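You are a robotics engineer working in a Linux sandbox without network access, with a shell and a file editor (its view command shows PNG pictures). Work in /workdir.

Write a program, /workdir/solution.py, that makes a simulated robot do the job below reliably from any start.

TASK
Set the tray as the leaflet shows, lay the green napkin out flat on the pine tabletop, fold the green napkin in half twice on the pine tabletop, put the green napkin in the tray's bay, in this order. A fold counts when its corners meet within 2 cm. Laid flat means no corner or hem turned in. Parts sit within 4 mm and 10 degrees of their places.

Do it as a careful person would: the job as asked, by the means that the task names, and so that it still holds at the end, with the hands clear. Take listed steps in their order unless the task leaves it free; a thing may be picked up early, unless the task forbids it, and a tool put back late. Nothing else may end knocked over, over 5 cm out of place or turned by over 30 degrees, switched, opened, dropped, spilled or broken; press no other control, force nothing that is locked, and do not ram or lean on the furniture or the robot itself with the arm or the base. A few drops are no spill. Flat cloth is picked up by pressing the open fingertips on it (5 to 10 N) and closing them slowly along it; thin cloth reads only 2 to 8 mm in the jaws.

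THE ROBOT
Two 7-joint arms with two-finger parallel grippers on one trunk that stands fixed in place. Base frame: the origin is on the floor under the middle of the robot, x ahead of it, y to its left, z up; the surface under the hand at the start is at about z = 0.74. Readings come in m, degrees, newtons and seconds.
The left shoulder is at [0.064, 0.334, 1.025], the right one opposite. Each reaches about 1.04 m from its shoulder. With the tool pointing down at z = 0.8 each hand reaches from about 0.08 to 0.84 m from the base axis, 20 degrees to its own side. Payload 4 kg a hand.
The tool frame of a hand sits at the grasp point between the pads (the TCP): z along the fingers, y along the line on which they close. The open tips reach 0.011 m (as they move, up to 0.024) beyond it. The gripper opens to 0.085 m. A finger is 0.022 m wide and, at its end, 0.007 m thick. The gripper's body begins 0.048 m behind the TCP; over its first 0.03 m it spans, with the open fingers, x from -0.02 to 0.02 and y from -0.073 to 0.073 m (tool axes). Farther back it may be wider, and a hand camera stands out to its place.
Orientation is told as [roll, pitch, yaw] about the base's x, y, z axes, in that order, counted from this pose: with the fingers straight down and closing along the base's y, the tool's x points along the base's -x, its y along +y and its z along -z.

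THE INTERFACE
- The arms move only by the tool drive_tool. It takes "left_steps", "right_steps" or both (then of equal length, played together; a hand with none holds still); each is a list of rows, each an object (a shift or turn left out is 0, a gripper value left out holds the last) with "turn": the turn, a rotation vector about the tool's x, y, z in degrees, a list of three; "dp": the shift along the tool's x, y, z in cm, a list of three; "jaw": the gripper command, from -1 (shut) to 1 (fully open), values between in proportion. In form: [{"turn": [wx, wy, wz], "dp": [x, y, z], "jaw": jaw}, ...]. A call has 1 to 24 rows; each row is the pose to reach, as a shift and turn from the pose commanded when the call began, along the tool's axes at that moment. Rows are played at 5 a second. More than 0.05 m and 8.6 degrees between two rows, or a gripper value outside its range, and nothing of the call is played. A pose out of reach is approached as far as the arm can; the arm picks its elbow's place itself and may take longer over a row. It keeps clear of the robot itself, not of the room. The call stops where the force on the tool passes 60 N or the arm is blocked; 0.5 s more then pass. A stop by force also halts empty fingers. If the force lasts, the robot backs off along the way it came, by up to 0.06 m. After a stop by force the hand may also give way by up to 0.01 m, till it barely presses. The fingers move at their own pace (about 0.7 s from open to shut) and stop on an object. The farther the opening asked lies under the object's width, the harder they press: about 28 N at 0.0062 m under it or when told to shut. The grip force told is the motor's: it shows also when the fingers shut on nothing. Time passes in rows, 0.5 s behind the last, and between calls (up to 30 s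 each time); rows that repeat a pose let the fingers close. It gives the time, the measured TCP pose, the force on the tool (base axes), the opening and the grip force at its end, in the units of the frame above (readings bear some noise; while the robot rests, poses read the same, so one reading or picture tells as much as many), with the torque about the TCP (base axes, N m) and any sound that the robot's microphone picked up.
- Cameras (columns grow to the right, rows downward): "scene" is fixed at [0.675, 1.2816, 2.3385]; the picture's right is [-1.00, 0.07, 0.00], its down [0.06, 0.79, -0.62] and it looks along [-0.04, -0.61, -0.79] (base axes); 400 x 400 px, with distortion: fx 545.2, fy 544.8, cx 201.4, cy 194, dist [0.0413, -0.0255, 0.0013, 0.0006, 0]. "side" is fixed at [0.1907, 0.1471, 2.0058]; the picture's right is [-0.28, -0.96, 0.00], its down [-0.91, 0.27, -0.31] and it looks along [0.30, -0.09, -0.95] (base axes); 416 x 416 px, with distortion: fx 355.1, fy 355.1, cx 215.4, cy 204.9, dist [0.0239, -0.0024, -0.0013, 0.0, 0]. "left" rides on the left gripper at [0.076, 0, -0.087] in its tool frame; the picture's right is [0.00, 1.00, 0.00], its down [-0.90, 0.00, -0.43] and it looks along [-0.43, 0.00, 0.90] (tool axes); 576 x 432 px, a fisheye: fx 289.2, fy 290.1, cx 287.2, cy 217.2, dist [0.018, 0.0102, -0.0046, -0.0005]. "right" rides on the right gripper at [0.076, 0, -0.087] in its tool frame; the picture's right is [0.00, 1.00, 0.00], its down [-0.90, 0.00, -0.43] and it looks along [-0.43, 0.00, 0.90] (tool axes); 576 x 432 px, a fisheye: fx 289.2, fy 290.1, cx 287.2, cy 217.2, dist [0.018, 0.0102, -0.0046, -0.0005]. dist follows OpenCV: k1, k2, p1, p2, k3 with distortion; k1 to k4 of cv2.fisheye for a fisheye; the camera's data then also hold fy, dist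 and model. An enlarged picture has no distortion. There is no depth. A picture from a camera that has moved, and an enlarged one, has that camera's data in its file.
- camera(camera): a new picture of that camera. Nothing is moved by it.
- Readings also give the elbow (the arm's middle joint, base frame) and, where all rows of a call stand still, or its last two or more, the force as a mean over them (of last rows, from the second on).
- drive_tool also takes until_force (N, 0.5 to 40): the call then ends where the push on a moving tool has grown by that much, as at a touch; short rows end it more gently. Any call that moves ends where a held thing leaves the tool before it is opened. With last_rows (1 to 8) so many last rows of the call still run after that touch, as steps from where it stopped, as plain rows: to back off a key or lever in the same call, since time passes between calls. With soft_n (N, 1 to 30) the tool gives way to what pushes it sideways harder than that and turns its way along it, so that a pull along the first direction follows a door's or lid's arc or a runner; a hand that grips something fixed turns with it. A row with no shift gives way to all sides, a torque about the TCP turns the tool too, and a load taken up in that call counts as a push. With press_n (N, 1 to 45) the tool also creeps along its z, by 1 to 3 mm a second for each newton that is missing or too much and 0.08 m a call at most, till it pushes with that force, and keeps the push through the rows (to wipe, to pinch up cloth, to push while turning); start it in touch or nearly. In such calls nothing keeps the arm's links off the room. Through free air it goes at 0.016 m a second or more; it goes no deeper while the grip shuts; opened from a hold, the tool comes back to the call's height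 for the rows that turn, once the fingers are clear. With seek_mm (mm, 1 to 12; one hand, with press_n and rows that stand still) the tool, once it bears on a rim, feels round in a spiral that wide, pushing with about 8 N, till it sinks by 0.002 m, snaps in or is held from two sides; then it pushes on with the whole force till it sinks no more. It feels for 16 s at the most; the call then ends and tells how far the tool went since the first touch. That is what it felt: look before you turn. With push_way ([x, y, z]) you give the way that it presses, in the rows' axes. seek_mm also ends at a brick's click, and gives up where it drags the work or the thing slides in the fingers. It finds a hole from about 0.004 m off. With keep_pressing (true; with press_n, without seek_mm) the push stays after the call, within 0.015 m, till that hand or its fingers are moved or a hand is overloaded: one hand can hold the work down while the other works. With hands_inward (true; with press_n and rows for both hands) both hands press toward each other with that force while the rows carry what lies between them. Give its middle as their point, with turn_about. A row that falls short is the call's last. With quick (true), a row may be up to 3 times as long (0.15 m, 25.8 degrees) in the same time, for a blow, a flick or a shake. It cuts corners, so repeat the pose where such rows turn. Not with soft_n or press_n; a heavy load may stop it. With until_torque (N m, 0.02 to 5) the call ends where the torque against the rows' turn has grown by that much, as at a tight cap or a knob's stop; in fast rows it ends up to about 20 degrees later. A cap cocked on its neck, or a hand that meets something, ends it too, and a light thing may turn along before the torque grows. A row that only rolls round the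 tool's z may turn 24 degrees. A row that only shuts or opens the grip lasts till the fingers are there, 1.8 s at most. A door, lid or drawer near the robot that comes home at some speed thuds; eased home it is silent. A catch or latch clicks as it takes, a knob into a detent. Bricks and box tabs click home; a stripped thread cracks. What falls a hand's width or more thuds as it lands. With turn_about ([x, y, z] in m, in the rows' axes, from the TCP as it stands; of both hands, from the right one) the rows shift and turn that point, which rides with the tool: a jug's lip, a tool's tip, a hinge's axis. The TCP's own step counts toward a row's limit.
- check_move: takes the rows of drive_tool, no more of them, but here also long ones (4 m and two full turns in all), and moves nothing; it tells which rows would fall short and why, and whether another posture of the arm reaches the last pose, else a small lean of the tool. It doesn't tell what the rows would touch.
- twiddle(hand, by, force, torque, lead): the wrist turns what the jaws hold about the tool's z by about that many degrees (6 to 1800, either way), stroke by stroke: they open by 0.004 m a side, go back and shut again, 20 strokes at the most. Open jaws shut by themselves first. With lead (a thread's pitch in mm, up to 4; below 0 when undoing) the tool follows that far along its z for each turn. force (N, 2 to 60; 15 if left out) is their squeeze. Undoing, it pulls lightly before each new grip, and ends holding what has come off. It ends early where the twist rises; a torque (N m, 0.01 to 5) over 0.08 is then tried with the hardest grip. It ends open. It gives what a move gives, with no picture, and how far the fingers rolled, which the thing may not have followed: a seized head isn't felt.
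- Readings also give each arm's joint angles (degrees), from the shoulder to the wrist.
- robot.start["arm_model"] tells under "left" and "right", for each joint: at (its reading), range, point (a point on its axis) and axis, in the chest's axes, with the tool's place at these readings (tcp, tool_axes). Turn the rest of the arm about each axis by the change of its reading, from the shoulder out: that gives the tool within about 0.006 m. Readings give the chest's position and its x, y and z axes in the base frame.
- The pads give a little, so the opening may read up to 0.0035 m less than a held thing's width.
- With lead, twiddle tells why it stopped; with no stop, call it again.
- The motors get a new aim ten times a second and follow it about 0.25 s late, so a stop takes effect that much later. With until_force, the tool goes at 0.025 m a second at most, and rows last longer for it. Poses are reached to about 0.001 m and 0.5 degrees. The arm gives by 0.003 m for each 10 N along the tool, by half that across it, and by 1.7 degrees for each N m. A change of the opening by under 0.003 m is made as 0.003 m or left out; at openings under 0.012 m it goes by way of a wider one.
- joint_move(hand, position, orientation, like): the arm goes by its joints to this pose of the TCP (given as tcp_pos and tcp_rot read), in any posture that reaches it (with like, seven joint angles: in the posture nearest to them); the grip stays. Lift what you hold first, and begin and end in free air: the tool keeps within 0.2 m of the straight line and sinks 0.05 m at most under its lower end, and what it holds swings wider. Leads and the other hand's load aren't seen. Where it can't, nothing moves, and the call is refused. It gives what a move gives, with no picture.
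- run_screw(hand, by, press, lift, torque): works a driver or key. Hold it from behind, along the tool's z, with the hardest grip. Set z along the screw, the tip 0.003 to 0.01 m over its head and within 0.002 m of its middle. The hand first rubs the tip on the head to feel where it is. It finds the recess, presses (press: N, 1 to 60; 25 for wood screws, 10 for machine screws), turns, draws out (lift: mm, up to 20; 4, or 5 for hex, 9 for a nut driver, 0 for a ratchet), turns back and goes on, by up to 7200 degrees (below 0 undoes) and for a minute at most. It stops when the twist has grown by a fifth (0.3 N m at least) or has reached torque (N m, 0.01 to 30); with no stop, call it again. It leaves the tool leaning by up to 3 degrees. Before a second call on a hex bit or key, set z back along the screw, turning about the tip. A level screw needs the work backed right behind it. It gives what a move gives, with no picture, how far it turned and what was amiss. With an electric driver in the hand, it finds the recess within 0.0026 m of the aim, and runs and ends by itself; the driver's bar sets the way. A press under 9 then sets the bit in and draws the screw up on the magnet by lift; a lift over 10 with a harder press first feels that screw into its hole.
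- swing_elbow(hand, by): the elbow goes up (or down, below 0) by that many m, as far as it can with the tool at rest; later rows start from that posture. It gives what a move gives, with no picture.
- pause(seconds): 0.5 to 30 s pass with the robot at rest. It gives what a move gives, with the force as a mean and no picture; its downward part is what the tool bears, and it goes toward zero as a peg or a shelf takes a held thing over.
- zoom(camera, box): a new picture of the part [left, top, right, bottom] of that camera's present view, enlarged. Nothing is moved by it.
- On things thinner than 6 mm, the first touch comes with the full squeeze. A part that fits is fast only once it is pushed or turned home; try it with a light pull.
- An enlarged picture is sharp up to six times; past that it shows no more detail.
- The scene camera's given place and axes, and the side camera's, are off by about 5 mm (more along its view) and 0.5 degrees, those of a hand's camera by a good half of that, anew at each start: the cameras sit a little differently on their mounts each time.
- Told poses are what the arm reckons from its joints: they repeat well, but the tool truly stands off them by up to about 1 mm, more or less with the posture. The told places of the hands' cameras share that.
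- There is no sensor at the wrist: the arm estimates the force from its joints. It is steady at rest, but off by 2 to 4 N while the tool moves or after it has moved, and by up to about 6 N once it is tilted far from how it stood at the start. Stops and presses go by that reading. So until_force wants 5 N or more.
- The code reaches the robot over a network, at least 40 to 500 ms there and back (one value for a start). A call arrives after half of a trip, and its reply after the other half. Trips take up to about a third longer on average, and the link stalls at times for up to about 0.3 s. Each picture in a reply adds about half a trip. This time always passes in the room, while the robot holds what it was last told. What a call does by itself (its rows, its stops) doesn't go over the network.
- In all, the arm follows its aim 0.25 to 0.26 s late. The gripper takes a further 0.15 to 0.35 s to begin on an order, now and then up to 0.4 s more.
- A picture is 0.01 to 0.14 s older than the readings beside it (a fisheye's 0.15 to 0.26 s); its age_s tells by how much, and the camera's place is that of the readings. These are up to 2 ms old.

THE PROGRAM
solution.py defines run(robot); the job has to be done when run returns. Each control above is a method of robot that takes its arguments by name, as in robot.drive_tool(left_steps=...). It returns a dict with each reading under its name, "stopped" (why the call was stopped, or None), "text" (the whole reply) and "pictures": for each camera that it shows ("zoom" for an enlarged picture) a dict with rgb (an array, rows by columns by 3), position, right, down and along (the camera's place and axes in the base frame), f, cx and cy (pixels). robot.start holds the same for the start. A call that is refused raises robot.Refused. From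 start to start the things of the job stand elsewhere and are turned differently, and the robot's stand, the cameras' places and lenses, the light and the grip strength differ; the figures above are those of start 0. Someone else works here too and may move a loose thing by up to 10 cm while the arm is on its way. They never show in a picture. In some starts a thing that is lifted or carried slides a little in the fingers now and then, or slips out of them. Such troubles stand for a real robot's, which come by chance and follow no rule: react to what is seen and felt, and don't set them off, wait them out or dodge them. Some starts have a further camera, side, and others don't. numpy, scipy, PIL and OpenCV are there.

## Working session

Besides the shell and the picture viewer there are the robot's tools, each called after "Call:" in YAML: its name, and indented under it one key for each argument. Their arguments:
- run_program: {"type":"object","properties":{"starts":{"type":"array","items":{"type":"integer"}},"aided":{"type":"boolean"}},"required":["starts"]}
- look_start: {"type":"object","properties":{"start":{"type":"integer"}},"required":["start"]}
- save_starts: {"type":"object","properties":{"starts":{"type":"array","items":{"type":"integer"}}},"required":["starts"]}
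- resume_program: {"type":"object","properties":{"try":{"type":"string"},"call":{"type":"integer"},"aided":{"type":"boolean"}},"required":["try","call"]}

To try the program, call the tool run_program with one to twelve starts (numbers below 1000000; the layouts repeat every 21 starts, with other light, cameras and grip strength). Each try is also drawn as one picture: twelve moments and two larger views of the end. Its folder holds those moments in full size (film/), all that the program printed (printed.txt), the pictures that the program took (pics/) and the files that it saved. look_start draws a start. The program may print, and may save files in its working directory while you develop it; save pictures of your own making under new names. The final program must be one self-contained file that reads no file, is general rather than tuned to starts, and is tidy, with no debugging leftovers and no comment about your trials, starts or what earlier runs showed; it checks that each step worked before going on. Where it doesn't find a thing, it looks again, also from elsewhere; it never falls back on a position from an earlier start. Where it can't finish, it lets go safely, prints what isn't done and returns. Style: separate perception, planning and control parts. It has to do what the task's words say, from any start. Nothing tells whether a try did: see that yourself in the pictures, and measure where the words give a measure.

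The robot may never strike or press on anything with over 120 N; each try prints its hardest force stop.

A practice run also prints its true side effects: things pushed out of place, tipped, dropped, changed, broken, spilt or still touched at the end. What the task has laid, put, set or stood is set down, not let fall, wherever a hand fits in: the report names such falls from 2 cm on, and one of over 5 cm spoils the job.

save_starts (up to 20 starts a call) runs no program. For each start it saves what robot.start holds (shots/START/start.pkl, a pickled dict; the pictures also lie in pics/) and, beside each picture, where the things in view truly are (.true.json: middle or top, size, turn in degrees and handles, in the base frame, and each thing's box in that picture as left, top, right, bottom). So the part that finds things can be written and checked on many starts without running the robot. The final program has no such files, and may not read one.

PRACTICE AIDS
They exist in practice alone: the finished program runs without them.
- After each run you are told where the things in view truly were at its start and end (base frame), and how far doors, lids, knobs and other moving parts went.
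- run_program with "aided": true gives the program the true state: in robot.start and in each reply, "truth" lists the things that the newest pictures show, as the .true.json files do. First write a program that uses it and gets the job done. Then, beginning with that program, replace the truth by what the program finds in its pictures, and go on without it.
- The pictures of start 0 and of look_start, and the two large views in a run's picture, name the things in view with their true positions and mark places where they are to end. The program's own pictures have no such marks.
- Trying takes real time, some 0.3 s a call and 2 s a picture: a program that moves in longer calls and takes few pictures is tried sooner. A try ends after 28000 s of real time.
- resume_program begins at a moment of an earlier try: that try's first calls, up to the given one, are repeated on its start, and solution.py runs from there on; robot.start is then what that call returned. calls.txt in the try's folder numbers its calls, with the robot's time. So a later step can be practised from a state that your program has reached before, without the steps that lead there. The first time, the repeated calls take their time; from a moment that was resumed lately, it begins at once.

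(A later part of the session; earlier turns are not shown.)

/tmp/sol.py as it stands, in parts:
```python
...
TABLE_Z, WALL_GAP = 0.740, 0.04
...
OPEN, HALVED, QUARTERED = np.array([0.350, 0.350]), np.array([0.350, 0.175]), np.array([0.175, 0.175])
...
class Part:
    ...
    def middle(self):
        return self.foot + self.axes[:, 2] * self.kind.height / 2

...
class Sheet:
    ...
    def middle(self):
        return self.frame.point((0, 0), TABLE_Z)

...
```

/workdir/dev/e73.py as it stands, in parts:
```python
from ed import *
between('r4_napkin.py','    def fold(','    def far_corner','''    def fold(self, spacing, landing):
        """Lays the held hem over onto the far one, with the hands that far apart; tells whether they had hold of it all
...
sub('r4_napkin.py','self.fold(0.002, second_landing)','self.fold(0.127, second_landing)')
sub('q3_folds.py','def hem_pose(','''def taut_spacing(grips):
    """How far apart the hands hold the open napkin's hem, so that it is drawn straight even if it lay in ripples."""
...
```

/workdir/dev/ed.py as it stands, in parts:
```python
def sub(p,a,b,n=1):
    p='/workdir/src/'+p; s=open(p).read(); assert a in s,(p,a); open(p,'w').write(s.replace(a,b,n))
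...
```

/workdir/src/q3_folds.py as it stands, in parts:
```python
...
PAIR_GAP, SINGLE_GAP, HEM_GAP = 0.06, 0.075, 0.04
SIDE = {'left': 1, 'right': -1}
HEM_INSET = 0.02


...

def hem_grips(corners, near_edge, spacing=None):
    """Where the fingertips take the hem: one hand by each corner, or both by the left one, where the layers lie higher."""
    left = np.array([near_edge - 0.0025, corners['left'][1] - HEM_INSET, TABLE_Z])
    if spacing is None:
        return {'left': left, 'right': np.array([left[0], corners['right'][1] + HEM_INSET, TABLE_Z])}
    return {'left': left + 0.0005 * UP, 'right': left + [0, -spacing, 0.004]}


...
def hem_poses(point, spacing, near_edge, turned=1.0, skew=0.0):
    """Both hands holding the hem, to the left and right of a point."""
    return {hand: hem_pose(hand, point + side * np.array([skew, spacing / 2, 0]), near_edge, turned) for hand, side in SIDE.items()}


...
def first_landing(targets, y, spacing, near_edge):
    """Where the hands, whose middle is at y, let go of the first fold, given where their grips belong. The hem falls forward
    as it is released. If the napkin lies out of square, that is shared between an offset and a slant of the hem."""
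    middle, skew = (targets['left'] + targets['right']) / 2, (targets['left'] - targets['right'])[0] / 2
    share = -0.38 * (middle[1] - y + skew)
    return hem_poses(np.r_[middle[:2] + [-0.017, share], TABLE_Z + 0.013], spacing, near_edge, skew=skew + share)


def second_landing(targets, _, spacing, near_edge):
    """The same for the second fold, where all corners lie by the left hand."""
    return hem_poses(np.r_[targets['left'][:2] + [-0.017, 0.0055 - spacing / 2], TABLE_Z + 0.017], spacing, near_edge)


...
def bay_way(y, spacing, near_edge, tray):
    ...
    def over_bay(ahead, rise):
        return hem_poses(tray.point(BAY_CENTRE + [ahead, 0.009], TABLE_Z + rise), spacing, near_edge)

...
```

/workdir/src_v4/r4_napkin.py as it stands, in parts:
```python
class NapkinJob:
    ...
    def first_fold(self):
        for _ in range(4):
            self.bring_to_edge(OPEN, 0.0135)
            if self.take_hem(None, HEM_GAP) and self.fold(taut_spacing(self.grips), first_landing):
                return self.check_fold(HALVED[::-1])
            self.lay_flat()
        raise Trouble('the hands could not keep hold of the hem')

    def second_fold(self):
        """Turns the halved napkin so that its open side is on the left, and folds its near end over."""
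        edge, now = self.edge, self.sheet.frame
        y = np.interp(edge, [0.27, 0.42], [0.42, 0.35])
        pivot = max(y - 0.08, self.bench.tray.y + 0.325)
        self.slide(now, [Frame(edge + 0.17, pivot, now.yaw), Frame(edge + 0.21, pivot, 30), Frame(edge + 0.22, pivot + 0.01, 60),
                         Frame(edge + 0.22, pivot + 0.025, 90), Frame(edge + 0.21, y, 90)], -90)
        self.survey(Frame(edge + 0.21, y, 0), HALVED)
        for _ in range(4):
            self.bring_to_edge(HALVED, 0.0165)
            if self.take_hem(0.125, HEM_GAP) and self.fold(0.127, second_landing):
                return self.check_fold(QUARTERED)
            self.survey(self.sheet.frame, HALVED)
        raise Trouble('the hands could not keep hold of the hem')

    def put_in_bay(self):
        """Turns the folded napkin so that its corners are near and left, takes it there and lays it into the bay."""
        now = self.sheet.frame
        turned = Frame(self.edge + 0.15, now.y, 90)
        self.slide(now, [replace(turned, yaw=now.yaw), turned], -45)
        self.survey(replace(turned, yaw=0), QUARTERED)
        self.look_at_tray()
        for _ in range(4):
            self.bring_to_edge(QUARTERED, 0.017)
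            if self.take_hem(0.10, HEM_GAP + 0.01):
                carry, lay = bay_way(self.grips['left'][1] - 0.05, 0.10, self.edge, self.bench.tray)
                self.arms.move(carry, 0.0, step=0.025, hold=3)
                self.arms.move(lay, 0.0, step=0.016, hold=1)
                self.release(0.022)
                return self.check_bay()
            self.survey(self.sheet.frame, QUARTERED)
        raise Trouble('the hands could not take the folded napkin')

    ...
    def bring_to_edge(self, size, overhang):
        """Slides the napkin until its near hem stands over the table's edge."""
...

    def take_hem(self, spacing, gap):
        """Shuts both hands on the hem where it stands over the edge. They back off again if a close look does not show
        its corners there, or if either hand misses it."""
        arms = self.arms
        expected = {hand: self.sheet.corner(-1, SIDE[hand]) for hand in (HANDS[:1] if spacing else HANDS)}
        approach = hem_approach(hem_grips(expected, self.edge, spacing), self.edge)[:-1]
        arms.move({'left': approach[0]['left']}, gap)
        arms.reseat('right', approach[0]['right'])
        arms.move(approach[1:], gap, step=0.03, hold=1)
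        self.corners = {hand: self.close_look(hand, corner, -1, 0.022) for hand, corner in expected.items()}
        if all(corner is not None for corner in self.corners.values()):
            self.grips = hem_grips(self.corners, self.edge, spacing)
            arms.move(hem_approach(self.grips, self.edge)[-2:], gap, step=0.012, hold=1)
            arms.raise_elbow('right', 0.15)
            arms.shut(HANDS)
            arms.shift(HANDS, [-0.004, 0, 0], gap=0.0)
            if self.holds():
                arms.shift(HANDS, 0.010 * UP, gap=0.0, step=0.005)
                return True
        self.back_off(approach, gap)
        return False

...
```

```bash
cd /workdir; cat src/p0_head.py src/q1_poses.py; cat src/r1_arms.py; cat src/r9_run.py
```

```text
"""Sets the guest tray as its leaflet shows, folds the napkin twice and lays it in the tray's bay.

Lengths are in metres and angles in degrees, in the robot's base frame.
"""
from collections import Counter
from contextlib import suppress
from dataclasses import dataclass, replace
from itertools import product

import cv2
import numpy as np
from scipy import ndimage, optimize
from scipy.spatial.transform import Rotation as Rot

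# ======================================================================================================
# The robot and the things of the job
# ======================================================================================================

HANDS = ('left', 'right')
SHOULDER = {'left': np.array([0.064, 0.334, 1.025]), 'right': np.array([0.064, -0.334, 1.025])}
UPPER_ARM, FOREARM, HAND_LENGTH, ELBOW_ROOM = 0.4208, 0.3143, 0.3095, 0.075
FULL_GAP = 0.085
CARRY_RISE, HEADROOM = 0.07, 0.024
CAMERA_SEAT = np.array([0.076, 0.0, -0.087])
CAMERA_AXES = np.array([[0, 1, 0], [-0.9026, 0, -0.4304], [-0.4304, 0, 0.9026]]).T
UP = np.array([0.0, 0.0, 1.0])

TABLE_Z, WALL_GAP = 0.740, 0.04
TRAY_TOP, SEAT_Z = TABLE_Z + 0.026, TABLE_Z + 0.016
TRAY_HALF = np.array([0.180, 0.115])
BAY_CENTRE, BAY_HALF, BAY_Z = np.array([-0.0625, 0.0]), np.array([0.1113, 0.108]), TABLE_Z + 0.008
WELLS = [(0.138, 0.074, 0.0245), (0.138, -0.074, 0.0245), (0.0795, 0.027, 0.0215), (0.0795, -0.027, 0.0215),
         (0.0795, 0.081, 0.0175), (0.0795, -0.081, 0.0175)]
SLOT, SLOT_HALF = (0.142, 0.0), (0.0015, 0.030)
CARD_BLOCK_HALF, CARD_BLOCK_TOP, CARD_FOOT = (0.0175, 0.045), TABLE_Z + 0.016, TABLE_Z + 0.006
LEAFLET_HALF, LEAFLET_HEIGHT = np.array([0.097, 0.210]), 0.265
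CHECK_SIDE, NAPKIN_Z = 0.016, TABLE_Z + 0.001
OPEN, HALVED, QUARTERED = np.array([0.350, 0.350]), np.array([0.350, 0.175]), np.array([0.175, 0.175])
PINE_TINT, WALNUT_TINT, PAPER_TINT = np.array([0.18, 0.31]), np.array([0.12, -0.05]), np.array([-0.12, -0.20])
CREAM_TINT, GREENNESS = np.array([-0.10, -0.10]), np.float32([-1.0, 0.5])


@dataclass(frozen=True)
class Kind:
    """A kind of part. grip is the height at which the pads take it; profile gives the radii and heights of what
    shows the tint; grooves are the bearings of a pumpkin's grooves as it stands in the leaflet."""
    name: str
    radius: float
    height: float
    grip: float
    tint: tuple
    profile: tuple = ()
    grooves: tuple = ()


PUMPKIN_PROFILE = ((0.009, 0.0), (0.015, 0.005), (0.0185, 0.011), (0.0193, 0.018), (0.0186, 0.024), (0.016, 0.030), (0.010, 0.034))
CAP_PROFILE = ((0.0135, 0.047), (0.0135, 0.052), (0.011, 0.056), (0.006, 0.058))
CUP = Kind('copper cup', 0.023, 0.040, 0.029, (0.30, 0.15), ((0.0231, 0.0), (0.0232, 0.041)))
CANDLE = Kind('votive candle', 0.018, 0.063, 0.056, (-0.07, -0.06), ((0.018, 0.0), (0.018, 0.063)))
CARD = Kind('thanks card', 0.029, 0.060, 0.050, (-0.08, -0.10))
WHITE_PUMPKIN = Kind('mini white pumpkin', 0.0195, 0.033, 0.024, (-0.08, -0.09), PUMPKIN_PROFILE,
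                     (25, 54, 90, 120, 166, 201, 239, 266, 305, 340))
ORANGE_PUMPKIN = Kind('mini orange pumpkin', 0.0195, 0.034, 0.024, (0.35, 0.35), PUMPKIN_PROFILE,
                      (18, 58, 90, 124, 155, 202, 238, 273, 301, 340))
SALT = Kind('salt shaker', 0.016, 0.058, 0.038, (0.03, 0.35), CAP_PROFILE)
PEPPER = Kind('pepper shaker', 0.016, 0.058, 0.038, (0.03, 0.35), CAP_PROFILE)
JAR_HEIGHT, JAR_TINT = 0.046, (-0.06, -0.16)


@dataclass(frozen=True, eq=False)
class Part:
    """A part with the middle of its foot at a point; unturned axes are as the leaflet shows it."""
    kind: Kind
    foot: np.ndarray
    axes: np.ndarray
    support: float = 1.0

    @property
    def yaw(self):
        return wrap(bearing(self.axes[:, 1]) - 90)

    @property
    def tilt(self):
        return np.degrees(np.arccos(np.clip(self.axes[2, 2], -1, 1)))

    @property
    def toppled(self):
        return self.tilt > 25

    @property
    def middle(self):
        return self.foot + self.axes[:, 2] * self.kind.height / 2

    def points(self, local):
        return self.foot + local @ self.axes.T


@dataclass(frozen=True)
class Frame:
    """A place and a turn on the table."""
    x: float
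    y: float
    yaw: float

    def point(self, local, z):
        local = np.asarray(local, float)
        return (np.array([self.x, self.y, 0]) + local[..., :1] * unit(self.yaw) + local[..., 1:2] * unit(self.yaw + 90)
                + np.asarray(z)[..., None] * UP)

    def local(self, points):
        offset = np.asarray(points)[..., :2] - [self.x, self.y]
        return np.stack([offset @ unit(self.yaw)[:2], offset @ unit(self.yaw + 90)[:2]], -1)


@dataclass(frozen=True)
class Place:
    """Where in the tray a part belongs, with the heights of the floor and of the rim of its seat."""
    kind: Kind
    spot: tuple
    floor: float = SEAT_Z
    rim: float = TRAY_TOP

    def part(self, tray, yaw=0.0):
        return Part(self.kind, tray.point(self.spot[:2], self.floor), yaw_axes(tray.yaw + yaw))


LEAFLET_STEPS = (Place(CUP, WELLS[0]), Place(CUP, WELLS[1]),
                 *(Place(CANDLE, well, SEAT_Z + 0.004, SEAT_Z + CUP.height) for well in WELLS[:2]), Place(CARD, SLOT),
                 Place(WHITE_PUMPKIN, WELLS[2]), Place(ORANGE_PUMPKIN, WELLS[3]), Place(SALT, WELLS[4]), Place(PEPPER, WELLS[5]))


class Trouble(Exception):
    """A step did not work."""


def unit(angle):
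    angle = np.radians(angle)
    return np.stack([np.cos(angle), np.sin(angle), 0 * angle], -1)


def bearing(vector):
    return np.degrees(np.arctan2(vector[..., 1], vector[..., 0]))


def wrap(angle, period=360):
    return (angle + period / 2) % period - period / 2


def norm(vector):
    return np.linalg.norm(vector, axis=-1)


def direction(vector):
    return vector / norm(vector)[..., None]


def yaw_axes(yaw, tilt=0.0):
    """Axes turned about the upright, and tipped toward where they then face."""
    return Rot.from_euler('ZY', [yaw, tilt], degrees=True).as_matrix()


def argmax(array):
    return np.unravel_index(np.argmax(array), array.shape)


def grid(xs, ys, cell):
    return np.stack(np.meshgrid(np.arange(*xs, cell), np.arange(*ys, cell), indexing='ij'), -1)


def ring(radius, z, count=48):
    return unit(np.linspace(0, 360, count, endpoint=False)) * radius + z * UP


def box(half, levels):
    return np.array([(x * half[0], y * half[1], z) for z in levels for x, y in ((1, 1), (-1, 1), (-1, -1), (1, -1))])


def square(centre, half, height=0.0):
    return centre + box((half, half), [0, height])


def tip_length(gap):
    """How far the fingertips reach beyond the TCP at an opening."""
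    return np.interp(gap, [0, 0.02, 0.035, 0.05, 0.07, FULL_GAP], [0.0245, 0.024, 0.0228, 0.0207, 0.016, 0.011])


def hand_pieces(gap):
    """Convex pieces that make up the fingers and the palm at an opening, as points in the hand's own axes."""
    def section(back, side):
        thick = np.interp(back, [0, 0.015, 0.0375, 0.051, 0.085], [0.007, 0.009, 0.016, 0.032, 0.067 - gap / 2])
        wide = np.interp(back, [0.025, 0.035, 0.055], [0.011, 0.014, 0.020])
        inner = np.interp(back, [0.045, 0.07], [gap / 2, 0.005])
        return [(x, side * y, tip_length(gap) - back) for x in (-wide, 0, wide) for y in np.linspace(inner, gap / 2 + thick, 3)]

    fingers = [np.array(section(back, side) + section(back + 0.0085, side)) for back in np.r_[0:0.08:0.0085] for side in (-1, 1)]
    return fingers + [ring(0.038, -0.075, 12), np.vstack([box((0.02, y), [-0.048, -0.075]) for y in (0.01, 0.03)])]


# ======================================================================================================
# Planning
# ======================================================================================================
# A pose is [x, y, z, heading, lean x, lean y]: the TCP, the direction of the camera's side of the hand, and
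# how far the wrist leans from upright toward +x and +y.

def pose(point, heading=0.0, lean=(0.0, 0.0)):
    return np.r_[point, heading, lean[:2]].astype(float)


REST = {'left': pose([0.46, 0.38, 1.05]), 'right': pose([0.46, -0.30, 1.05])}


def shifted(q, offset):
    return q + np.r_[offset, 0, 0, 0]


def tool_axes(q):
    lean = Rot.from_rotvec([-q[5], q[4], 0], degrees=True)
    return (lean * Rot.from_euler('z', q[3], degrees=True)).as_matrix() * [1, -1, -1]


def pose_of(point, axes, near_heading):
    back = -axes[:, 2]
    lean = unit(bearing(back)) * np.degrees(np.arctan2(norm(back[:2]), back[2]))
    heading = bearing(Rot.from_rotvec([lean[1], -lean[0], 0], degrees=True).apply(axes[:, 0]))
    return pose(point, near_heading + wrap(heading - near_heading), lean)


def tips_at(point, heading, lean=(0.0, 0.0), gap=0.0, inset=0.0):
    """The pose that has the point between the fingers, inset behind their tips."""
    q = pose(point, heading, lean)
    return shifted(q, -tool_axes(q)[:, 2] * (tip_length(gap) - inset))


def posture(hand, q):
    """Joint angles for a pose with the elbow straight up, and the wrist's distance from the shoulder."""
    axes = tool_axes(q)
    wrist = q[:3] - HAND_LENGTH * axes[:, 2] - SHOULDER[hand]
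    span = norm(wrist)
    d = np.clip(span, 0.15, UPPER_ARM + FOREARM - 1e-4)
    azimuth = bearing(wrist)
    rise = np.arccos((UPPER_ARM ** 2 + d ** 2 - FOREARM ** 2) / (2 * UPPER_ARM * d))
    shoulder = np.degrees(np.arctan2(norm(wrist[:2]), wrist[2]) - rise)
    elbow = np.degrees(np.arccos((d ** 2 - UPPER_ARM ** 2 - FOREARM ** 2) / (2 * UPPER_ARM * FOREARM)))
    forearm = Rot.from_euler('ZY', [azimuth, shoulder + elbow], degrees=True).as_matrix()
    relative = forearm.T @ axes
    swivel, bend = bearing(relative[:, 2]), np.degrees(np.arccos(np.clip(relative[2, 2], -1, 1)))
    if abs(swivel) > 90:
        swivel, bend = wrap(swivel + 180), -bend
    roll = bearing((Rot.from_euler('ZY', [swivel, bend], degrees=True).as_matrix().T @ relative)[:, 0])
    plain_roll = azimuth - q[3]
    roll = plain_roll + wrap(roll + 180 - plain_roll)
    side = 1 if hand == 'left' else -1
    return np.array([-side * azimuth, shoulder, 0, elbow, side * swivel, bend, side * roll]), span


def arm_strain(hand, q):
    """0 for a comfortable pose; 1 and more for one that the arm should not be sent to."""
    joints, span = posture(hand, q)
    return max(0, (span - 0.66) / 0.058, (0.33 - span) / 0.06, (abs(joints[5]) - 95) / 17, (28 - joints[5]) / 16,
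               (abs(joints[6]) - 110) / 45, -joints[1] / 18)


def elbow_of(hand, q):
    """Where the elbow is when it stands straight up."""
    joints = posture(hand, q)[0]
    return SHOULDER[hand] + UPPER_ARM * Rot.from_euler('ZY', [joints[0] * (-1 if hand == 'left' else 1), joints[1]], degrees=True).apply(UP)


def smooth_paths(starts, goals, step, hold):
    """Rows that take the hands together through their way points, starting and ending gently."""
    ways = {hand: np.vstack([starts[hand], goal]) for hand, goal in goals.items()}
    legs = [np.diff(way, axis=0) for way in ways.values()]
    lengths = np.max([np.maximum(norm(leg[:, :3]) / step, norm(leg[:, 3:]) / 8) for leg in legs], axis=0)
    knots = np.r_[0, np.cumsum(lengths + 1e-6)]
    count = int(np.ceil(knots[-1]))
    speed = np.r_[0.5, np.ones(count), 0.5] if count > 2 else np.ones(count)
    stations = np.r_[np.cumsum(speed) / speed.sum(), np.ones(hold)] * knots[-1]
    return {hand: np.array([np.interp(stations, knots, column) for column in way.T]).T for hand, way in ways.items()}


def in_open_view(local):
    """Whether points, given in a hand camera's axes, show in its picture clear of the open fingers."""
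    flat = local[..., :2]
    u, v = np.moveaxis(flat / (norm(flat)[..., None] + 1e-9) * np.arctan2(norm(flat), local[..., 2])[..., None], -1, 0)
    return (np.hypot(u, v) < 0.95) & (v > -0.70) & ((v < 0.10) | ((abs(u) < 0.27) & (v < 0.52)))


def view_pose(hand, points, height, heading, clearance=None):
    """A reachable pose whose camera, that high over the points, sees them from as nearly above as it can."""
    points = np.atleast_2d(points)
    middle = points.mean(0)
    home = bearing(SHOULDER[hand] - middle)
    best, least = None, np.inf
    for back in (0, 0.03, 0.06, 0.10, 0.15, 0.20, 0.26):
        eye = middle + back * unit(home) + height * UP
        for pitch in (0, -12, -24):
            for lean in (0, 10, 20, 30, 40, -15):
                q = pose(eye, heading, pitch * unit(heading) + lean * unit(home))
                axes = tool_axes(q)
                q[:3] -= axes @ CAMERA_SEAT
                local = (points - eye) @ axes @ CAMERA_AXES
                off_centre = norm(local.mean(0)[:2] / local.mean(0)[2] - [0, -0.2])
                cost = 20 * (1 - in_open_view(local).mean()) + 6 * back / height + 2 * off_centre + norm(q[4:]) / 100
                if cost >= least:
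                    continue
                strain = arm_strain(hand, q)
                if strain < 1 and cost + strain / 2 < least and (clearance is None or clearance(q) > 0.02):
                    best, least = q, cost + strain / 2
    return best


# ======================================================================================================
# Control
# ======================================================================================================

class Arms:
    """Moves the hands through poses and takes pictures with their cameras."""

    def __init__(self, robot):
        self.robot = robot
        self.reading = robot.start
        self.heading = dict.fromkeys(HANDS, 0.0)
        self.camera = {hand: Camera(np.zeros(6)) for hand in HANDS}

    def call(self, control, **arguments):
        try:
            return getattr(self.robot, control)(**arguments)
        except self.robot.Refused as refusal:
            raise Trouble(f'{control} was refused: {refusal}') from None

    def pose(self, hand):
        axes = Rot.from_euler('xyz', self.reading[hand + '_tcp_rot'], degrees=True).as_matrix() * [-1, 1, -1]
        return pose_of(self.reading[hand + '_tcp_pos'], axes, self.heading[hand])

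    def gap(self, hand):
        return self.reading[hand + '_finger_gap']

    def grips(self, hand):
        return self.reading[hand + '_grasp_force'] > 12

    def stopped(self):
        return self.reading['stopped'] or ''

    def lost(self):
        return 'held thing' in self.stopped()

    def play(self, paths, gap=None, **options):
        """Plays rows of poses, in as many calls as they need, up to the first stop."""
        base = {hand: self.pose(hand) for hand in paths}
        jaw = {} if gap is None else {'jaw': float(np.clip(2 * gap / FULL_GAP - 1, -1, 1))}
        count = len(next(iter(paths.values())))
        for rows in np.array_split(np.arange(count), -(-count // 24)):
            steps = {}
            for hand, path in paths.items():
                back = tool_axes(base[hand]).T
                steps[hand + '_steps'] = [
                    dict(dp=(100 * back @ (path[row][:3] - base[hand][:3])).tolist(),
                         turn=Rot.from_matrix(back @ tool_axes(path[row])).as_rotvec(degrees=True).tolist(), **jaw)
                    for row in rows]
                self.heading[hand] = (base[hand][3] + path[rows[-1]][3]) / 2
                base[hand] = path[rows[-1]]
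            self.reading = self.call('drive_tool', **steps, **options)
            for hand in paths:
                self.heading[hand] = self.pose(hand)[3]
                if options:
                    base[hand] = self.pose(hand)
            if self.stopped() or any(norm((self.pose(hand) - base[hand])[:3]) > 0.02 for hand in paths):
                break

    def move(self, goals, gap=None, step=0.04, hold=0, **options):
        """Takes hands through poses: {hand: pose or poses}, or a list of such with one pose a hand. It ends early,
        without complaint, at a touch that the options ask for or, unless a gap is set, where a held thing is lost."""
        if isinstance(goals, list):
            goals = {hand: [goal[hand] for goal in goals] for hand in goals[0]}
        goals = {hand: np.atleast_2d(goal) for hand, goal in goals.items()}
        paths = smooth_paths({hand: self.pose(hand) for hand in goals}, goals, step, hold)
        for _ in range(4):
            self.play(paths, gap, **options)
            if gap is None or not self.lost():
                break
            done = np.argmin(sum(norm((path - self.pose(hand)) / [1, 1, 1, 300, 300, 300]) for hand, path in paths.items()))
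            paths = {hand: path[done:] for hand, path in paths.items()}
        for hand, goal in goals.items():
            if norm((self.pose(hand) - goal[-1])[:3]) > 0.015 and not (options or self.lost()):
                raise Trouble(f'the {hand} hand fell short of its goal: {self.stopped() or "out of reach"}')

    def shift(self, hands, offset, **options):
        self.move({hand: shifted(self.pose(hand), offset) for hand in hands}, **options)

    def wait(self, hands, rows, gap=None, **options):
        self.play({hand: [self.pose(hand)] * rows for hand in hands}, gap, **options)

    def shut(self, hands):
        for rows in (3, 1, 1, 1):
            self.wait(hands, rows, 0.0)
            if not self.stopped() and all(self.grips(hand) for hand in hands):
                return

    def reseat(self, hand, q):
        """Goes to a pose in free air by the joints, so that the elbow ends up and the wrist unwound; failing that, in a line."""
        turn = Rot.from_matrix(tool_axes(q) * [-1, 1, -1]).as_euler('xyz', degrees=True)
        try:
            self.reading = self.call('joint_move', hand=hand, position=q[:3].tolist(), orientation=turn.tolist(),
                                     like=posture(hand, q)[0].tolist())
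            self.heading[hand] = q[3]
        except Trouble:
            self.move({hand: q}, hold=1)
            self.raise_elbow(hand)

    def raise_elbow(self, hand, tolerance=0.06):
        if norm(self.reading[hand + '_elbow'] - elbow_of(hand, self.pose(hand))) > tolerance:
            self.reading = self.call('swing_elbow', hand=hand, by=0.2)

    def look(self, hand):
        return self._picture(hand, self.call('camera', camera=hand)['pictures'][hand])

    def zoom(self, hand, points):
        """An enlarged picture of the part of the hand camera's view that holds the points."""
        axes = tool_axes(self.pose(hand)) @ CAMERA_AXES
        view = self._picture(hand, {**self.robot.start['pictures'][hand], **dict(zip(('right', 'down', 'along'), axes.T))})
        pixels = view.project(np.reshape(points, (-1, 3)))
        half = np.clip(np.ptp(pixels, axis=0).max() / 2, 20, view.height / 2)
        middle = np.clip((pixels.min(0) + pixels.max(0)) / 2, half, [view.width - half, view.height - half])
        return self._picture(hand, self.call('zoom', camera=hand, box=np.r_[middle - half, middle + half].tolist())['pictures']['zoom'])

    def _picture(self, hand, data):
        return Picture(data, self.camera[hand], self.pose(hand)[:3], self.gap(hand))


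def let_go(arms):
    """Lowers what a hand still holds until it bears, opens the fingers and raises the hands."""
    for hand in HANDS:
        try:
            if arms.grips(hand):
                arms.shift([hand], min(0, TABLE_Z + 0.02 - arms.pose(hand)[2]) * UP, step=0.005, until_force=6)
                arms.wait([hand], 4, arms.gap(hand) + 0.015)
            arms.shift([hand], max(0, TABLE_Z + 0.16 - arms.pose(hand)[2]) * UP, step=0.02)
        except Trouble as trouble:
            print(f'The {hand} hand could not be taken clear: {trouble}.')


def run(robot):
    arms = Arms(robot)
    bench = Bench(arms)
    napkin = NapkinJob(bench)
    steps = [('finding the things', bench.get_bearings), ('setting the tray', TrayJob(bench).run),
             ('laying the napkin flat', napkin.lay_flat), ('the first fold', napkin.first_fold),
             ('the second fold', napkin.second_fold), ('putting the napkin in the bay', napkin.put_in_bay)]
    for index, (_, step) in enumerate(steps):
        try:
            step()
        except Trouble as trouble:
            let_go(arms)
            print(f'Stopped because {trouble}. Not done: {", ".join(name for name, _ in steps[index:])}.')
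            return
```

```bash
cd /workdir; cat dev/notray.py dev/dbg.py dev/cl.py dev/sum.sh dev/errs.py dev/build.sh dev/t104.py
```

```text
TrayJob.run = lambda s: s.bench.filled.extend(LEAFLET_STEPS)

# ---------------- development harness ----------------
import pickle, os, re, traceback, time
np.set_printoptions(precision=4, suppress=True, linewidth=200, legacy='1.25')
LOG = open('log.txt', 'a')
def log(*a): LOG.write(' '.join(str(x) for x in a)+'\n'); LOG.flush()
def mm(a, k=0): return np.round(np.array(a)*1000, k).tolist() if k else np.round(np.array(a)*1000).astype(int).tolist()
def startno():
    m = re.search(r'start(\d+)', os.getcwd()); return int(m.group(1)) if m else -1
class Spy:
    def __init__(s, robot): s.r = robot; s.tag = ''; s.truth = robot.start.get('truth', []); s.start = robot.start; s.Refused = robot.Refused; s.last = robot.start; s.f = open('rec.pk', 'wb'); s.n = 0; s.k = -1; s.arms = None; s.ymin = 0
    def __getattr__(s, name):
        def call(**kw):
            s.n += 1
            try: r = getattr(s.r, name)(**kw)
            except s.Refused as e: log('  REFUSED', s.n, s.tag, name, str(e)[:150]); raise
            if name in ('camera', 'zoom'):
                s.truth = r.get('truth', []); pic = dict(next(iter(r['pictures'].values()))); pic['rgb'] = cv2.imencode('.png', pic['rgb'])[1]; s.k += 1
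                pickle.dump(dict(tag=s.tag, cam=kw['camera'], pic=pic, truth=s.truth, n=s.n, st={k: v for k, v in s.last.items() if k not in ('pictures', 'truth')},
                                 mount={h: (c.mount.copy(), c.table_tint) for h, c in s.arms.camera.items()}), s.f); s.f.flush()
            else:
                s.last = r
                if r.get('stopped') and not kw.get('until_force') and not kw.get('press_n'): log('  stop', s.n, s.tag, r['stopped'][:70], *([np.round(r[h+'_joint angles']) for h in HANDS]+[r[h+'_elbow'] for h in HANDS]+[r[h+'_tcp_pos'] for h in HANDS] if 'held' not in r['stopped'] else []))
                s.ymin = min(s.ymin, r['right_elbow'][1])
                if name == 'swing_elbow': note('E%d' % (1000*norm(r[kw['hand']+'_elbow']-elbow_of(kw['hand'], s.arms.pose(kw['hand'])))))
            return r
        return call
    def things(s, name): return [o for o in s.truth if o['name'] == name]
def short(k): return k.name.split()[-2][:4]+k.name.split()[-1][:3]
def hook(cls, name, after=None, before=None, tag=None):
    f = getattr(cls, name)
    def g(self, *a, **k):
        old = SPY.tag
        if tag: SPY.tag = tag(self, *a) if callable(tag) else tag
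        b = before(self, *a) if before else None
        r = f(self, *a, **k)
        if after:
            try: after(self, r, b, *a)
            except Exception: log('hook', name, traceback.format_exc()[-200:])
        SPY.tag = old
        return r
    setattr(cls, name, g)
def tdiff(part):
    os_ = SPY.things(part.kind.name)
    if not os_: return None
    o = min(os_, key=lambda o: norm(np.array(o['centre'][:2])-part.foot[:2]))
    return mm(part.middle-o['centre'] if part.toppled else part.foot-np.r_[o['centre'][:2], o['foot_top_z'][0]])+([round(wrap(part.yaw-o['yaw']-90))] if part.kind is CARD or part.kind.grooves else [])+(['tilt', o['tilt']] if o['tilt'] > 2 else [])
LINE = []
def note(*a): LINE.append(' '.join(str(x) for x in a))
def flush(): log(*LINE); LINE.clear()
tj = lambda t: (lambda s, *a: t+' '+short(s.place.kind))
hook(Bench, 'get_bearings', lambda s, r, b: log('start', startno(), 'tray', mm([s.tray.x, s.tray.y]), round(s.tray.yaw, 1), 'leaf', mm(s.tray.local([s.leaflet.x, s.leaflet.y])), 'edges', mm([s.near_edge-s.tray.x, s.right_edge-s.tray.y]), *[mm(c.mount) for c in s.arms.camera.values()]), tag='cal')
hook(Bench, 'search', lambda s, r, b: SPY.k > b and note('search%d' % (SPY.k-b), ','.join(short(p.kind)[:5]+'%d' % (p.support*10) for p in s.loose)), lambda s: SPY.k, tag='search')
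hook(Bench, 'check_tray', lambda s, r, b, p, sp: note('T', mm(s.tray.point((.13, 0), 0)-b.point((.13, 0), 0), 1)[:2], round(s.tray.yaw, 1)) if r else note('NOTRAY'), lambda s, p, sp: s.tray)
hook(TrayJob, 'fill', lambda s, r, b: (note('OK' if r else 'FAIL', 't%d' % SPY.last['time'], 'n%d' % SPY.n), flush()), lambda s: note(short(s.place.kind), 'k%d' % (SPY.k+1)))
hook(TrayJob, 'sight', lambda s, r, b, k: note('look', round(r.support, 2), *(['LYING az%d t%d' % (r.yaw, r.tilt)] if r.toppled else []), tdiff(r)), tag=tj('look'))
hook(TrayJob, 'approach', lambda s, r, b, p: note('g%d/%d/%d' % (s.grasp.heading, s.grasp.pitch, s.grasp.turn), 'top%.1f' % top_signs(r, p) if p.toppled else '' if fit_standing(r, p, .005).support > .55 else 'MOVED'), tag=tj('pre'))
_ps = plan_stand
hook(TrayJob, 'transport', lambda s, r, b, g: abs(s.grasp.pitch)+20 < norm(g[4:]) and note('stand h%d' % g[3], np.round(SPY.last['right_joint angles']).astype(int).tolist(), mm(s.arms.pose('right')[:3]-g[:3])), tag=tj('carry'))
hook(TrayJob, 'fetch', None, lambda s, p: note('FETCH'))
hook(TrayJob, 'pick', lambda s, r, b, p: note('gap', s.arms.gap('right'), '' if r else 'MISS '+s.arms.stopped()[:60]), tag=tj('pick'))
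hook(TrayJob, 'aim', lambda s, r, b, l: note('aim', mm(s.carried().foot-b.foot, 1)[:2], round(s.carried().yaw-b.yaw, 1), round(s.held.support, 2), tdiff(s.carried())), lambda s, l: s.carried(), tag=tj('aim'))
hook(TrayJob, 'touch', lambda s, r, b, *a: note('z%.1f' % (1000*(s.carried().foot[2]-s.place.floor))))
hook(TrayJob, 'verify', lambda s, r, b: note('set', tdiff(s.place.part(s.bench.tray))), tag=tj('set'))
_fs = fit_seated
def fit_seated(picture, place, tray):
    p, ok = _fs(picture, place, tray); note('seen', round(p.support, 2), mm(p.foot-place.part(tray).foot)[:2], round(wrap(p.yaw-tray.yaw))); return p, ok
_ai = Arms.__init__
def _init(self, robot): _ai(self, robot); SPY.arms = self
Arms.__init__ = _init
_run = run
def print(*a): flush(); log('PRINT', *a)
def run(robot):
    global SPY
    SPY = Spy(robot)
    try: _run(SPY)
    except Exception: flush(); log(traceback.format_exc()[-600:])
    log('end t', SPY.last['time'], 'cpu', round(time.process_time()), 'elbow y', SPY.ymin)
def _lost(s):
    if s.held is None: return
    old = SPY.tag; SPY.tag = 'lost'; k = s.place.kind; b = s.carried().foot; O = [s.bench.tray.x, s.bench.tray.y, TABLE_Z]
    T = [o for o in SPY.r.camera(camera='scene').get('truth', []) if o['name'] == k.name]; SPY.n += 1; SPY.tag = old
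    note('LOST at', mm(b-O), 'gap', s.arms.gap('right'), [(mm(np.array(o['centre'])-O), o['tilt']) for o in T])
hook(TrayJob, 'recover', None, _lost, tag=tj('lost'))
_lr = low_route
def low_route(start, goal, outline, held, solids, edges):
    t = time.process_time(); w = _lr(start, goal, outline, held, solids, edges); z = np.array([in_room(held, q).foot[2] for q in w])-TABLE_Z
    note('h%d/%d/%d' % (z[0]*1000, z.mean()*1000, z.max()*1000)); return w
_T = Trouble.__init__
def _ti(s, *a): note('TROUBLE', *a); _T(s, *a)
Trouble.__init__ = _ti
def dump(bench, **k):
    a = bench.arms; kinds = lambda p: (p.kind.name, p.foot, p.axes, p.support)
    fr = lambda f: f and (f.x, f.y, f.yaw)
    pickle.dump(dict(frames=[fr(f) for f in (bench.tray, bench.leaflet, bench.card_block)], edges=(bench.near_edge, bench.right_edge), loose=[kinds(p) for p in bench.loose], filled=len(bench.filled),
                     cams={h: (c.mount, c.table_tint) for h, c in a.camera.items()}, heading=a.heading, **k), open('state_%d.pk' % SPY.n, 'wb'))
hook(TrayJob, 'fill', None, lambda s: dump(s.bench))

# ---- cloth harness ----
def tnap():
    o = SPY.things('green napkin'); return np.array(o[0]['own_corners']) if o else None
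def spread(C): return mm(max(norm(a-b) for a in C for b in C))
def peek(s, tag):
    old = SPY.tag; SPY.tag = tag; s.arms.look('left'); SPY.tag = old; return tnap()
def _surv(s, r, b, *a):
    h = s.sheet; C = tnap(); O = np.array([s.edge, 0, NAPKIN_Z])
    note('| S', mm([h.frame.x-s.edge, h.frame.y]), round(h.frame.yaw, 1), mm(2*h.half), 'rag', mm(h.ragged()), 'ov', mm([s.edge-h.corner(-1, k)[0] for k in (1, -1)]))
hook(NapkinJob, 'survey', _surv, tag='survey')
hook(NapkinJob, 'take_hem', lambda s, r, b, *a: note('hem', mm([s.arms.gap(h) for h in HANDS], 1), '' if r else 'MISS'), tag='hem')
def _far(s, r, b, hand, guess, ahead, leeway):
    C = tnap()
    if r is None: note('NOCORNER')
    else: note('cnr', mm(r[0]-s.edge), *[str(mm((r-c)[:2])).replace(' ', '') for c in (C if C is not None else []) if norm(c-r) < 0.03 and (C[:, 1].max()-C[:, 1].min() > 0.2)])
hook(NapkinJob, 'close_look', _far, tag=lambda s, h, g, a, l: 'near' if a > 0 else 'hem')
for nm in ('lay_flat', 'first_fold', 'second_fold', 'put_in_bay'):
    def _aft(s, r, b, nm=nm):
        C = tnap()
        if C is not None:
            if nm == 'first_fold': note('ERR1', mm(C[3]-C[0]), mm(C[2]-C[1]))
            if nm == 'second_fold': note('ERR2', spread(C), mm((C-C.mean(0))[:, :2]))
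            if nm == 'put_in_bay': note('END', spread(C), mm((C-C.mean(0))[:, :2]), mm(s.bench.tray.local(s.sheet.middle)-BAY_CENTRE), mm(2*s.sheet.half), SPY.things('green napkin')[0].get('top_z'))
        note('t%d' % SPY.last['time'], 'n%d' % SPY.n); flush()
    hook(NapkinJob, nm, _aft, lambda s, nm=nm: note(nm, 'k%d' % (SPY.k+1)), tag=nm)
for nm in ('lay_flat', 'first_fold', 'second_fold', 'put_in_bay'):
    hook(NapkinJob, nm, None, lambda s, nm=nm: dump(s.bench, step=nm, sheet=s.sheet and ((s.sheet.frame.x, s.sheet.frame.y, s.sheet.frame.yaw), s.sheet.half, s.sheet.outline)))
hook(NapkinJob, 'release', None, lambda s, *g: note('J', *np.round(SPY.last['right_joint angles']).astype(int)[[2, 4, 5]]))
hook(Arms, 'shut', lambda s, r, b, h: len(h) == 2 and note('F', *[round(SPY.last[k+'_force'][0]) for k in h]))
_fl = first_landing
def first_landing(targets, y0, spacing, near_edge):
    y = (SPY.arms.pose('left')[1]+SPY.arms.pose('right')[1])/2; q = _fl(targets, y0, spacing, near_edge)
    note('FL dy', mm((targets['left'][1]+targets['right'][1])/2-y, 1), 'sk', mm((targets['left']-targets['right'])[0]/2, 1), 'cy', mm((q['left'][1]+q['right'][1])/2-y, 1), 'cs', mm((q['left']-q['right'])[0]/2, 1)); return q
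hook(NapkinJob, 'release', None, lambda s, *g: peek(s, 'pre') is None)
#!/bin/bash
# sum.sh NNN : short summary of a batch
cd /workdir; for d in runs/$1_*; do f=$d/log.txt
echo "${d#runs/} L$(( ${d##*start} % 21 )) ok$(grep -c ' OK t' $f) $(grep -ho 'ERR1 [^t]*' $f | sed 's/, /,/g')$(grep -ho 'ERR2 [0-9]*' $f) $(grep -ho 'END [0-9]*' $f) S$(grep -o '| S' $f | wc -l) $(grep -h '^end' $f | cut -d' ' -f3)"
grep -h -o -E "^[a-z]+ k[0-9]+.*(MOVED|MISS|LOST).*|NOCORNER|NOTRAY|PRINT.*|.*Error.*|REFUSED.*|stop .*" $f | grep -v 'held thing left the tool; the comm$' | grep -v 'held thing left the tool; the comman$' | sed -E 's/ (search|look) .* g-?[0-9]+\// g../; s/, /,/g' | cut -c1-${2:-170} | sed 's/^/     /'
done
import glob,re,sys,numpy as np
A=[];B=[];E=[]
for g in sys.argv[1:]:
  for d in sorted(glob.glob('/workdir/runs/'+g+'_*')):
    t=open(d+'/log.txt').read()
    m1=re.search(r'ERR1 (\[.*?\]) (\[.*?\])',t); m2=re.search(r'ERR2 (\d+) (\[\[.*?\]\])',t); m3=re.search(r'END (\d+) (\[\[.*?\]\])',t)
    if not m1: continue
    row=[d.split('/')[-1].replace('_start',' '),'L%d'%(int(d.split('start')[1])%21),eval(m1[1])[:2],eval(m1[2])[:2]]; E.append(row[2]+row[3])
    for m,L in((m2,A),(m3,B)):
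        if m: C=np.array(eval(m[2]))[:,:2]; C=(C-C[2])[[1,0,3]]; L.append(C); row+=['|',m[1],*C.tolist()]
    print(' '.join(str(x).replace(', ',',') for x in row))
f=lambda a: str(np.round(a,1).tolist()).replace(', ',',')
for n,L in(('E1',E),('F2 C1,C0,C3',A),('END',B)):
    if L: print(n,f(np.mean(L,0)),'sd',f(np.std(L,0)))
#!/bin/bash
# build.sh [dev files to append]; no args = final program
cd /workdir; cat src/p*.py src/q*.py src/r*.py "$@" > solution.py; python -m pyflakes solution.py 2>/dev/null; python -c "import ast;ast.parse(open('solution.py').read())"; wc -l solution.py
from lib import *
import re
def tn(r):
    o=[o for o in r['truth'] if o['name']=='green napkin']; return np.array(o[0]['own_corners']) if o else None
f=lambda a: str(mm(a)).replace(' ','')
rows=[]
for n in sys.argv[1:]:
  for d in sorted(glob.glob('/workdir/runs/%s_*'%n)):
    t=open(d+'/log.txt').read()
    d=os.path.basename(d); R=recs(d); pre=[i for i,r in enumerate(R) if r['tag']=='pre' and r['cam']=='left']
    if len(pre)<3: continue
    i=pre[2]; h=max(j for j in range(i) if R[j]['tag']=='hem'); H,Q=tn(R[h]),tn(R[-1])
    if H is None or Q is None: continue
    edge=[o for r in R for o in r['truth'] if o['name']=='guest tray'][0]['centre'][0]-.2245
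    L=t[t.index('put_in_bay'):]; g=re.search(r'hem (\[.*?\])',L)[1]; c=re.findall(r'cnr (\S+)',L)[-1]; S=re.findall(r'\[(\d+), (\d+)\] rag',L)[0]
    ov=(edge-H[:,0])[[2,1,0,3]]; ch=np.linalg.norm((Q-Q.mean(0))-(H-H.mean(0)),axis=1).max()
    rows.append((min(ov[0],ov[3]),d[:3],d[-4:],'ov',f(ov),'z',f((H[:,2]-.74)[[2,1,0,3]]),'y',f((H[:,1]-H[:,1].max())[[2,1,0,3]]),'cnr',c,'size',S[0],g.replace(' ',''),'change',mm(ch)))
rows.sort()
for r in rows: print(*r[1:])
```

```bash
cd /workdir/dev; cat > e1.py <<'EOF'
from ed import *
sub('q3_folds.py','''    share = -0.38 * (middle[1] - y + skew)
    return hem_poses(np.r_[middle[:2] + [-0.017, share], TABLE_Z + 0.013], spacing, near_edge, skew=skew + share)''',
'''    askew = middle[1] - y + skew
    return hem_poses(np.r_[middle[:2] - [HEM_FALL, 0.5 * askew], TABLE_Z + 0.013], spacing, near_edge, skew=skew - 0.26 * askew)''')
sub('q3_folds.py',"[-0.017, 0.0055 - spacing / 2]","[-HEM_FALL, 0.0055 - spacing / 2]")
sub('q3_folds.py',"HEM_INSET = 0.02\n","HEM_INSET, STACK_INSET, HEM_FALL = 0.02, 0.025, 0.0185\n")
sub('q3_folds.py',"def hem_grips(corners, near_edge, spacing=None):","def hem_grips(corners, near_edge, spacing, inset):")
sub('q3_folds.py',"corners['left'][1] - HEM_INSET, TABLE_Z])","corners['left'][1] - inset, TABLE_Z])")
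sub('q3_folds.py',"corners['right'][1] + HEM_INSET, TABLE_Z])}","corners['right'][1] + inset, TABLE_Z])}")
sub('q3_folds.py',"BAY_CENTRE + [ahead, 0.009]","BAY_CENTRE + [ahead, 0.004]")
sub('r4_napkin.py',"def take_hem(self, spacing, gap):","def take_hem(self, spacing, gap=HEM_GAP, inset=HEM_INSET):")
sub('r4_napkin.py',"hem_grips(expected, self.edge, spacing)","hem_grips(expected, self.edge, spacing, inset)")
sub('r4_napkin.py',"hem_grips(self.corners, self.edge, spacing)","hem_grips(self.corners, self.edge, spacing, inset)")
sub('r4_napkin.py',"self.take_hem(None, HEM_GAP)","self.take_hem(None)")
sub('r4_napkin.py',"self.take_hem(0.125, HEM_GAP)","self.take_hem(0.125)")
sub('r4_napkin.py',"self.take_hem(0.10, HEM_GAP + 0.01)","self.take_hem(0.10, HEM_GAP + 0.01, STACK_INSET)")
sub('r4_napkin.py',"self.bring_to_edge(QUARTERED, 0.017)","self.bring_to_edge(QUARTERED, 0.020)")
EOF
python e1.py; cd ..; dev/build.sh dev/dbg.py dev/cl.py dev/notray.py; cd dev; python mock.py dbg.py cl.py notray.py 2>&1 | tail -5; cd ..; dev/build.sh dev/dbg.py dev/cl.py dev/notray.py
```

```text
2156 solution.py
lay_flat k0 E116 | S [190, 240] 20 [350, 350] rag 0 ov [34, -85] E290 | S [210, 350] 0 [350, 350] rag 0 ov [-35, -35] t16 n17
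first_fold k2 E233 | S [161, 350] 0 [350, 350] rag 0 ov [14, 14] cnr -14 cnr -14 E270 F 0 0 hem [2.0, 2.0]  cnr 245 cnr 245 FL dy 0.0 sk 0.0 cy 0.0 cs 0.0 J 53 -20 76 E390 | S [160, 350] 0 [175, 350] rag 0 ov [-73, -73] t58 n52
second_fold k9 E228 | S [210, 373] 0 [350, 175] rag 0 ov [-35, -35] E171 | S [158, 373] 0 [350, 175] rag 0 ov [17, 17] cnr -17 E303 F 0 0 hem [2.0, 2.0]  cnr 245 J 53 -20 76 E349 | S [160, 373] 0 [175, 175] rag 0 ov [-73, -73] t109 n89
put_in_bay k15 E196 | S [150, 373] 0 [175, 175] rag 0 ov [-62, -62] E158 | S [68, 373] 0 [175, 175] rag 0 ov [20, 20] cnr -20 E311 F 0 0 hem [2.0, 2.0]  J 53 -20 76 t167 n131
end t 167.50000000000003 cpu 7 elbow y -0.249
2156 solution.py
```

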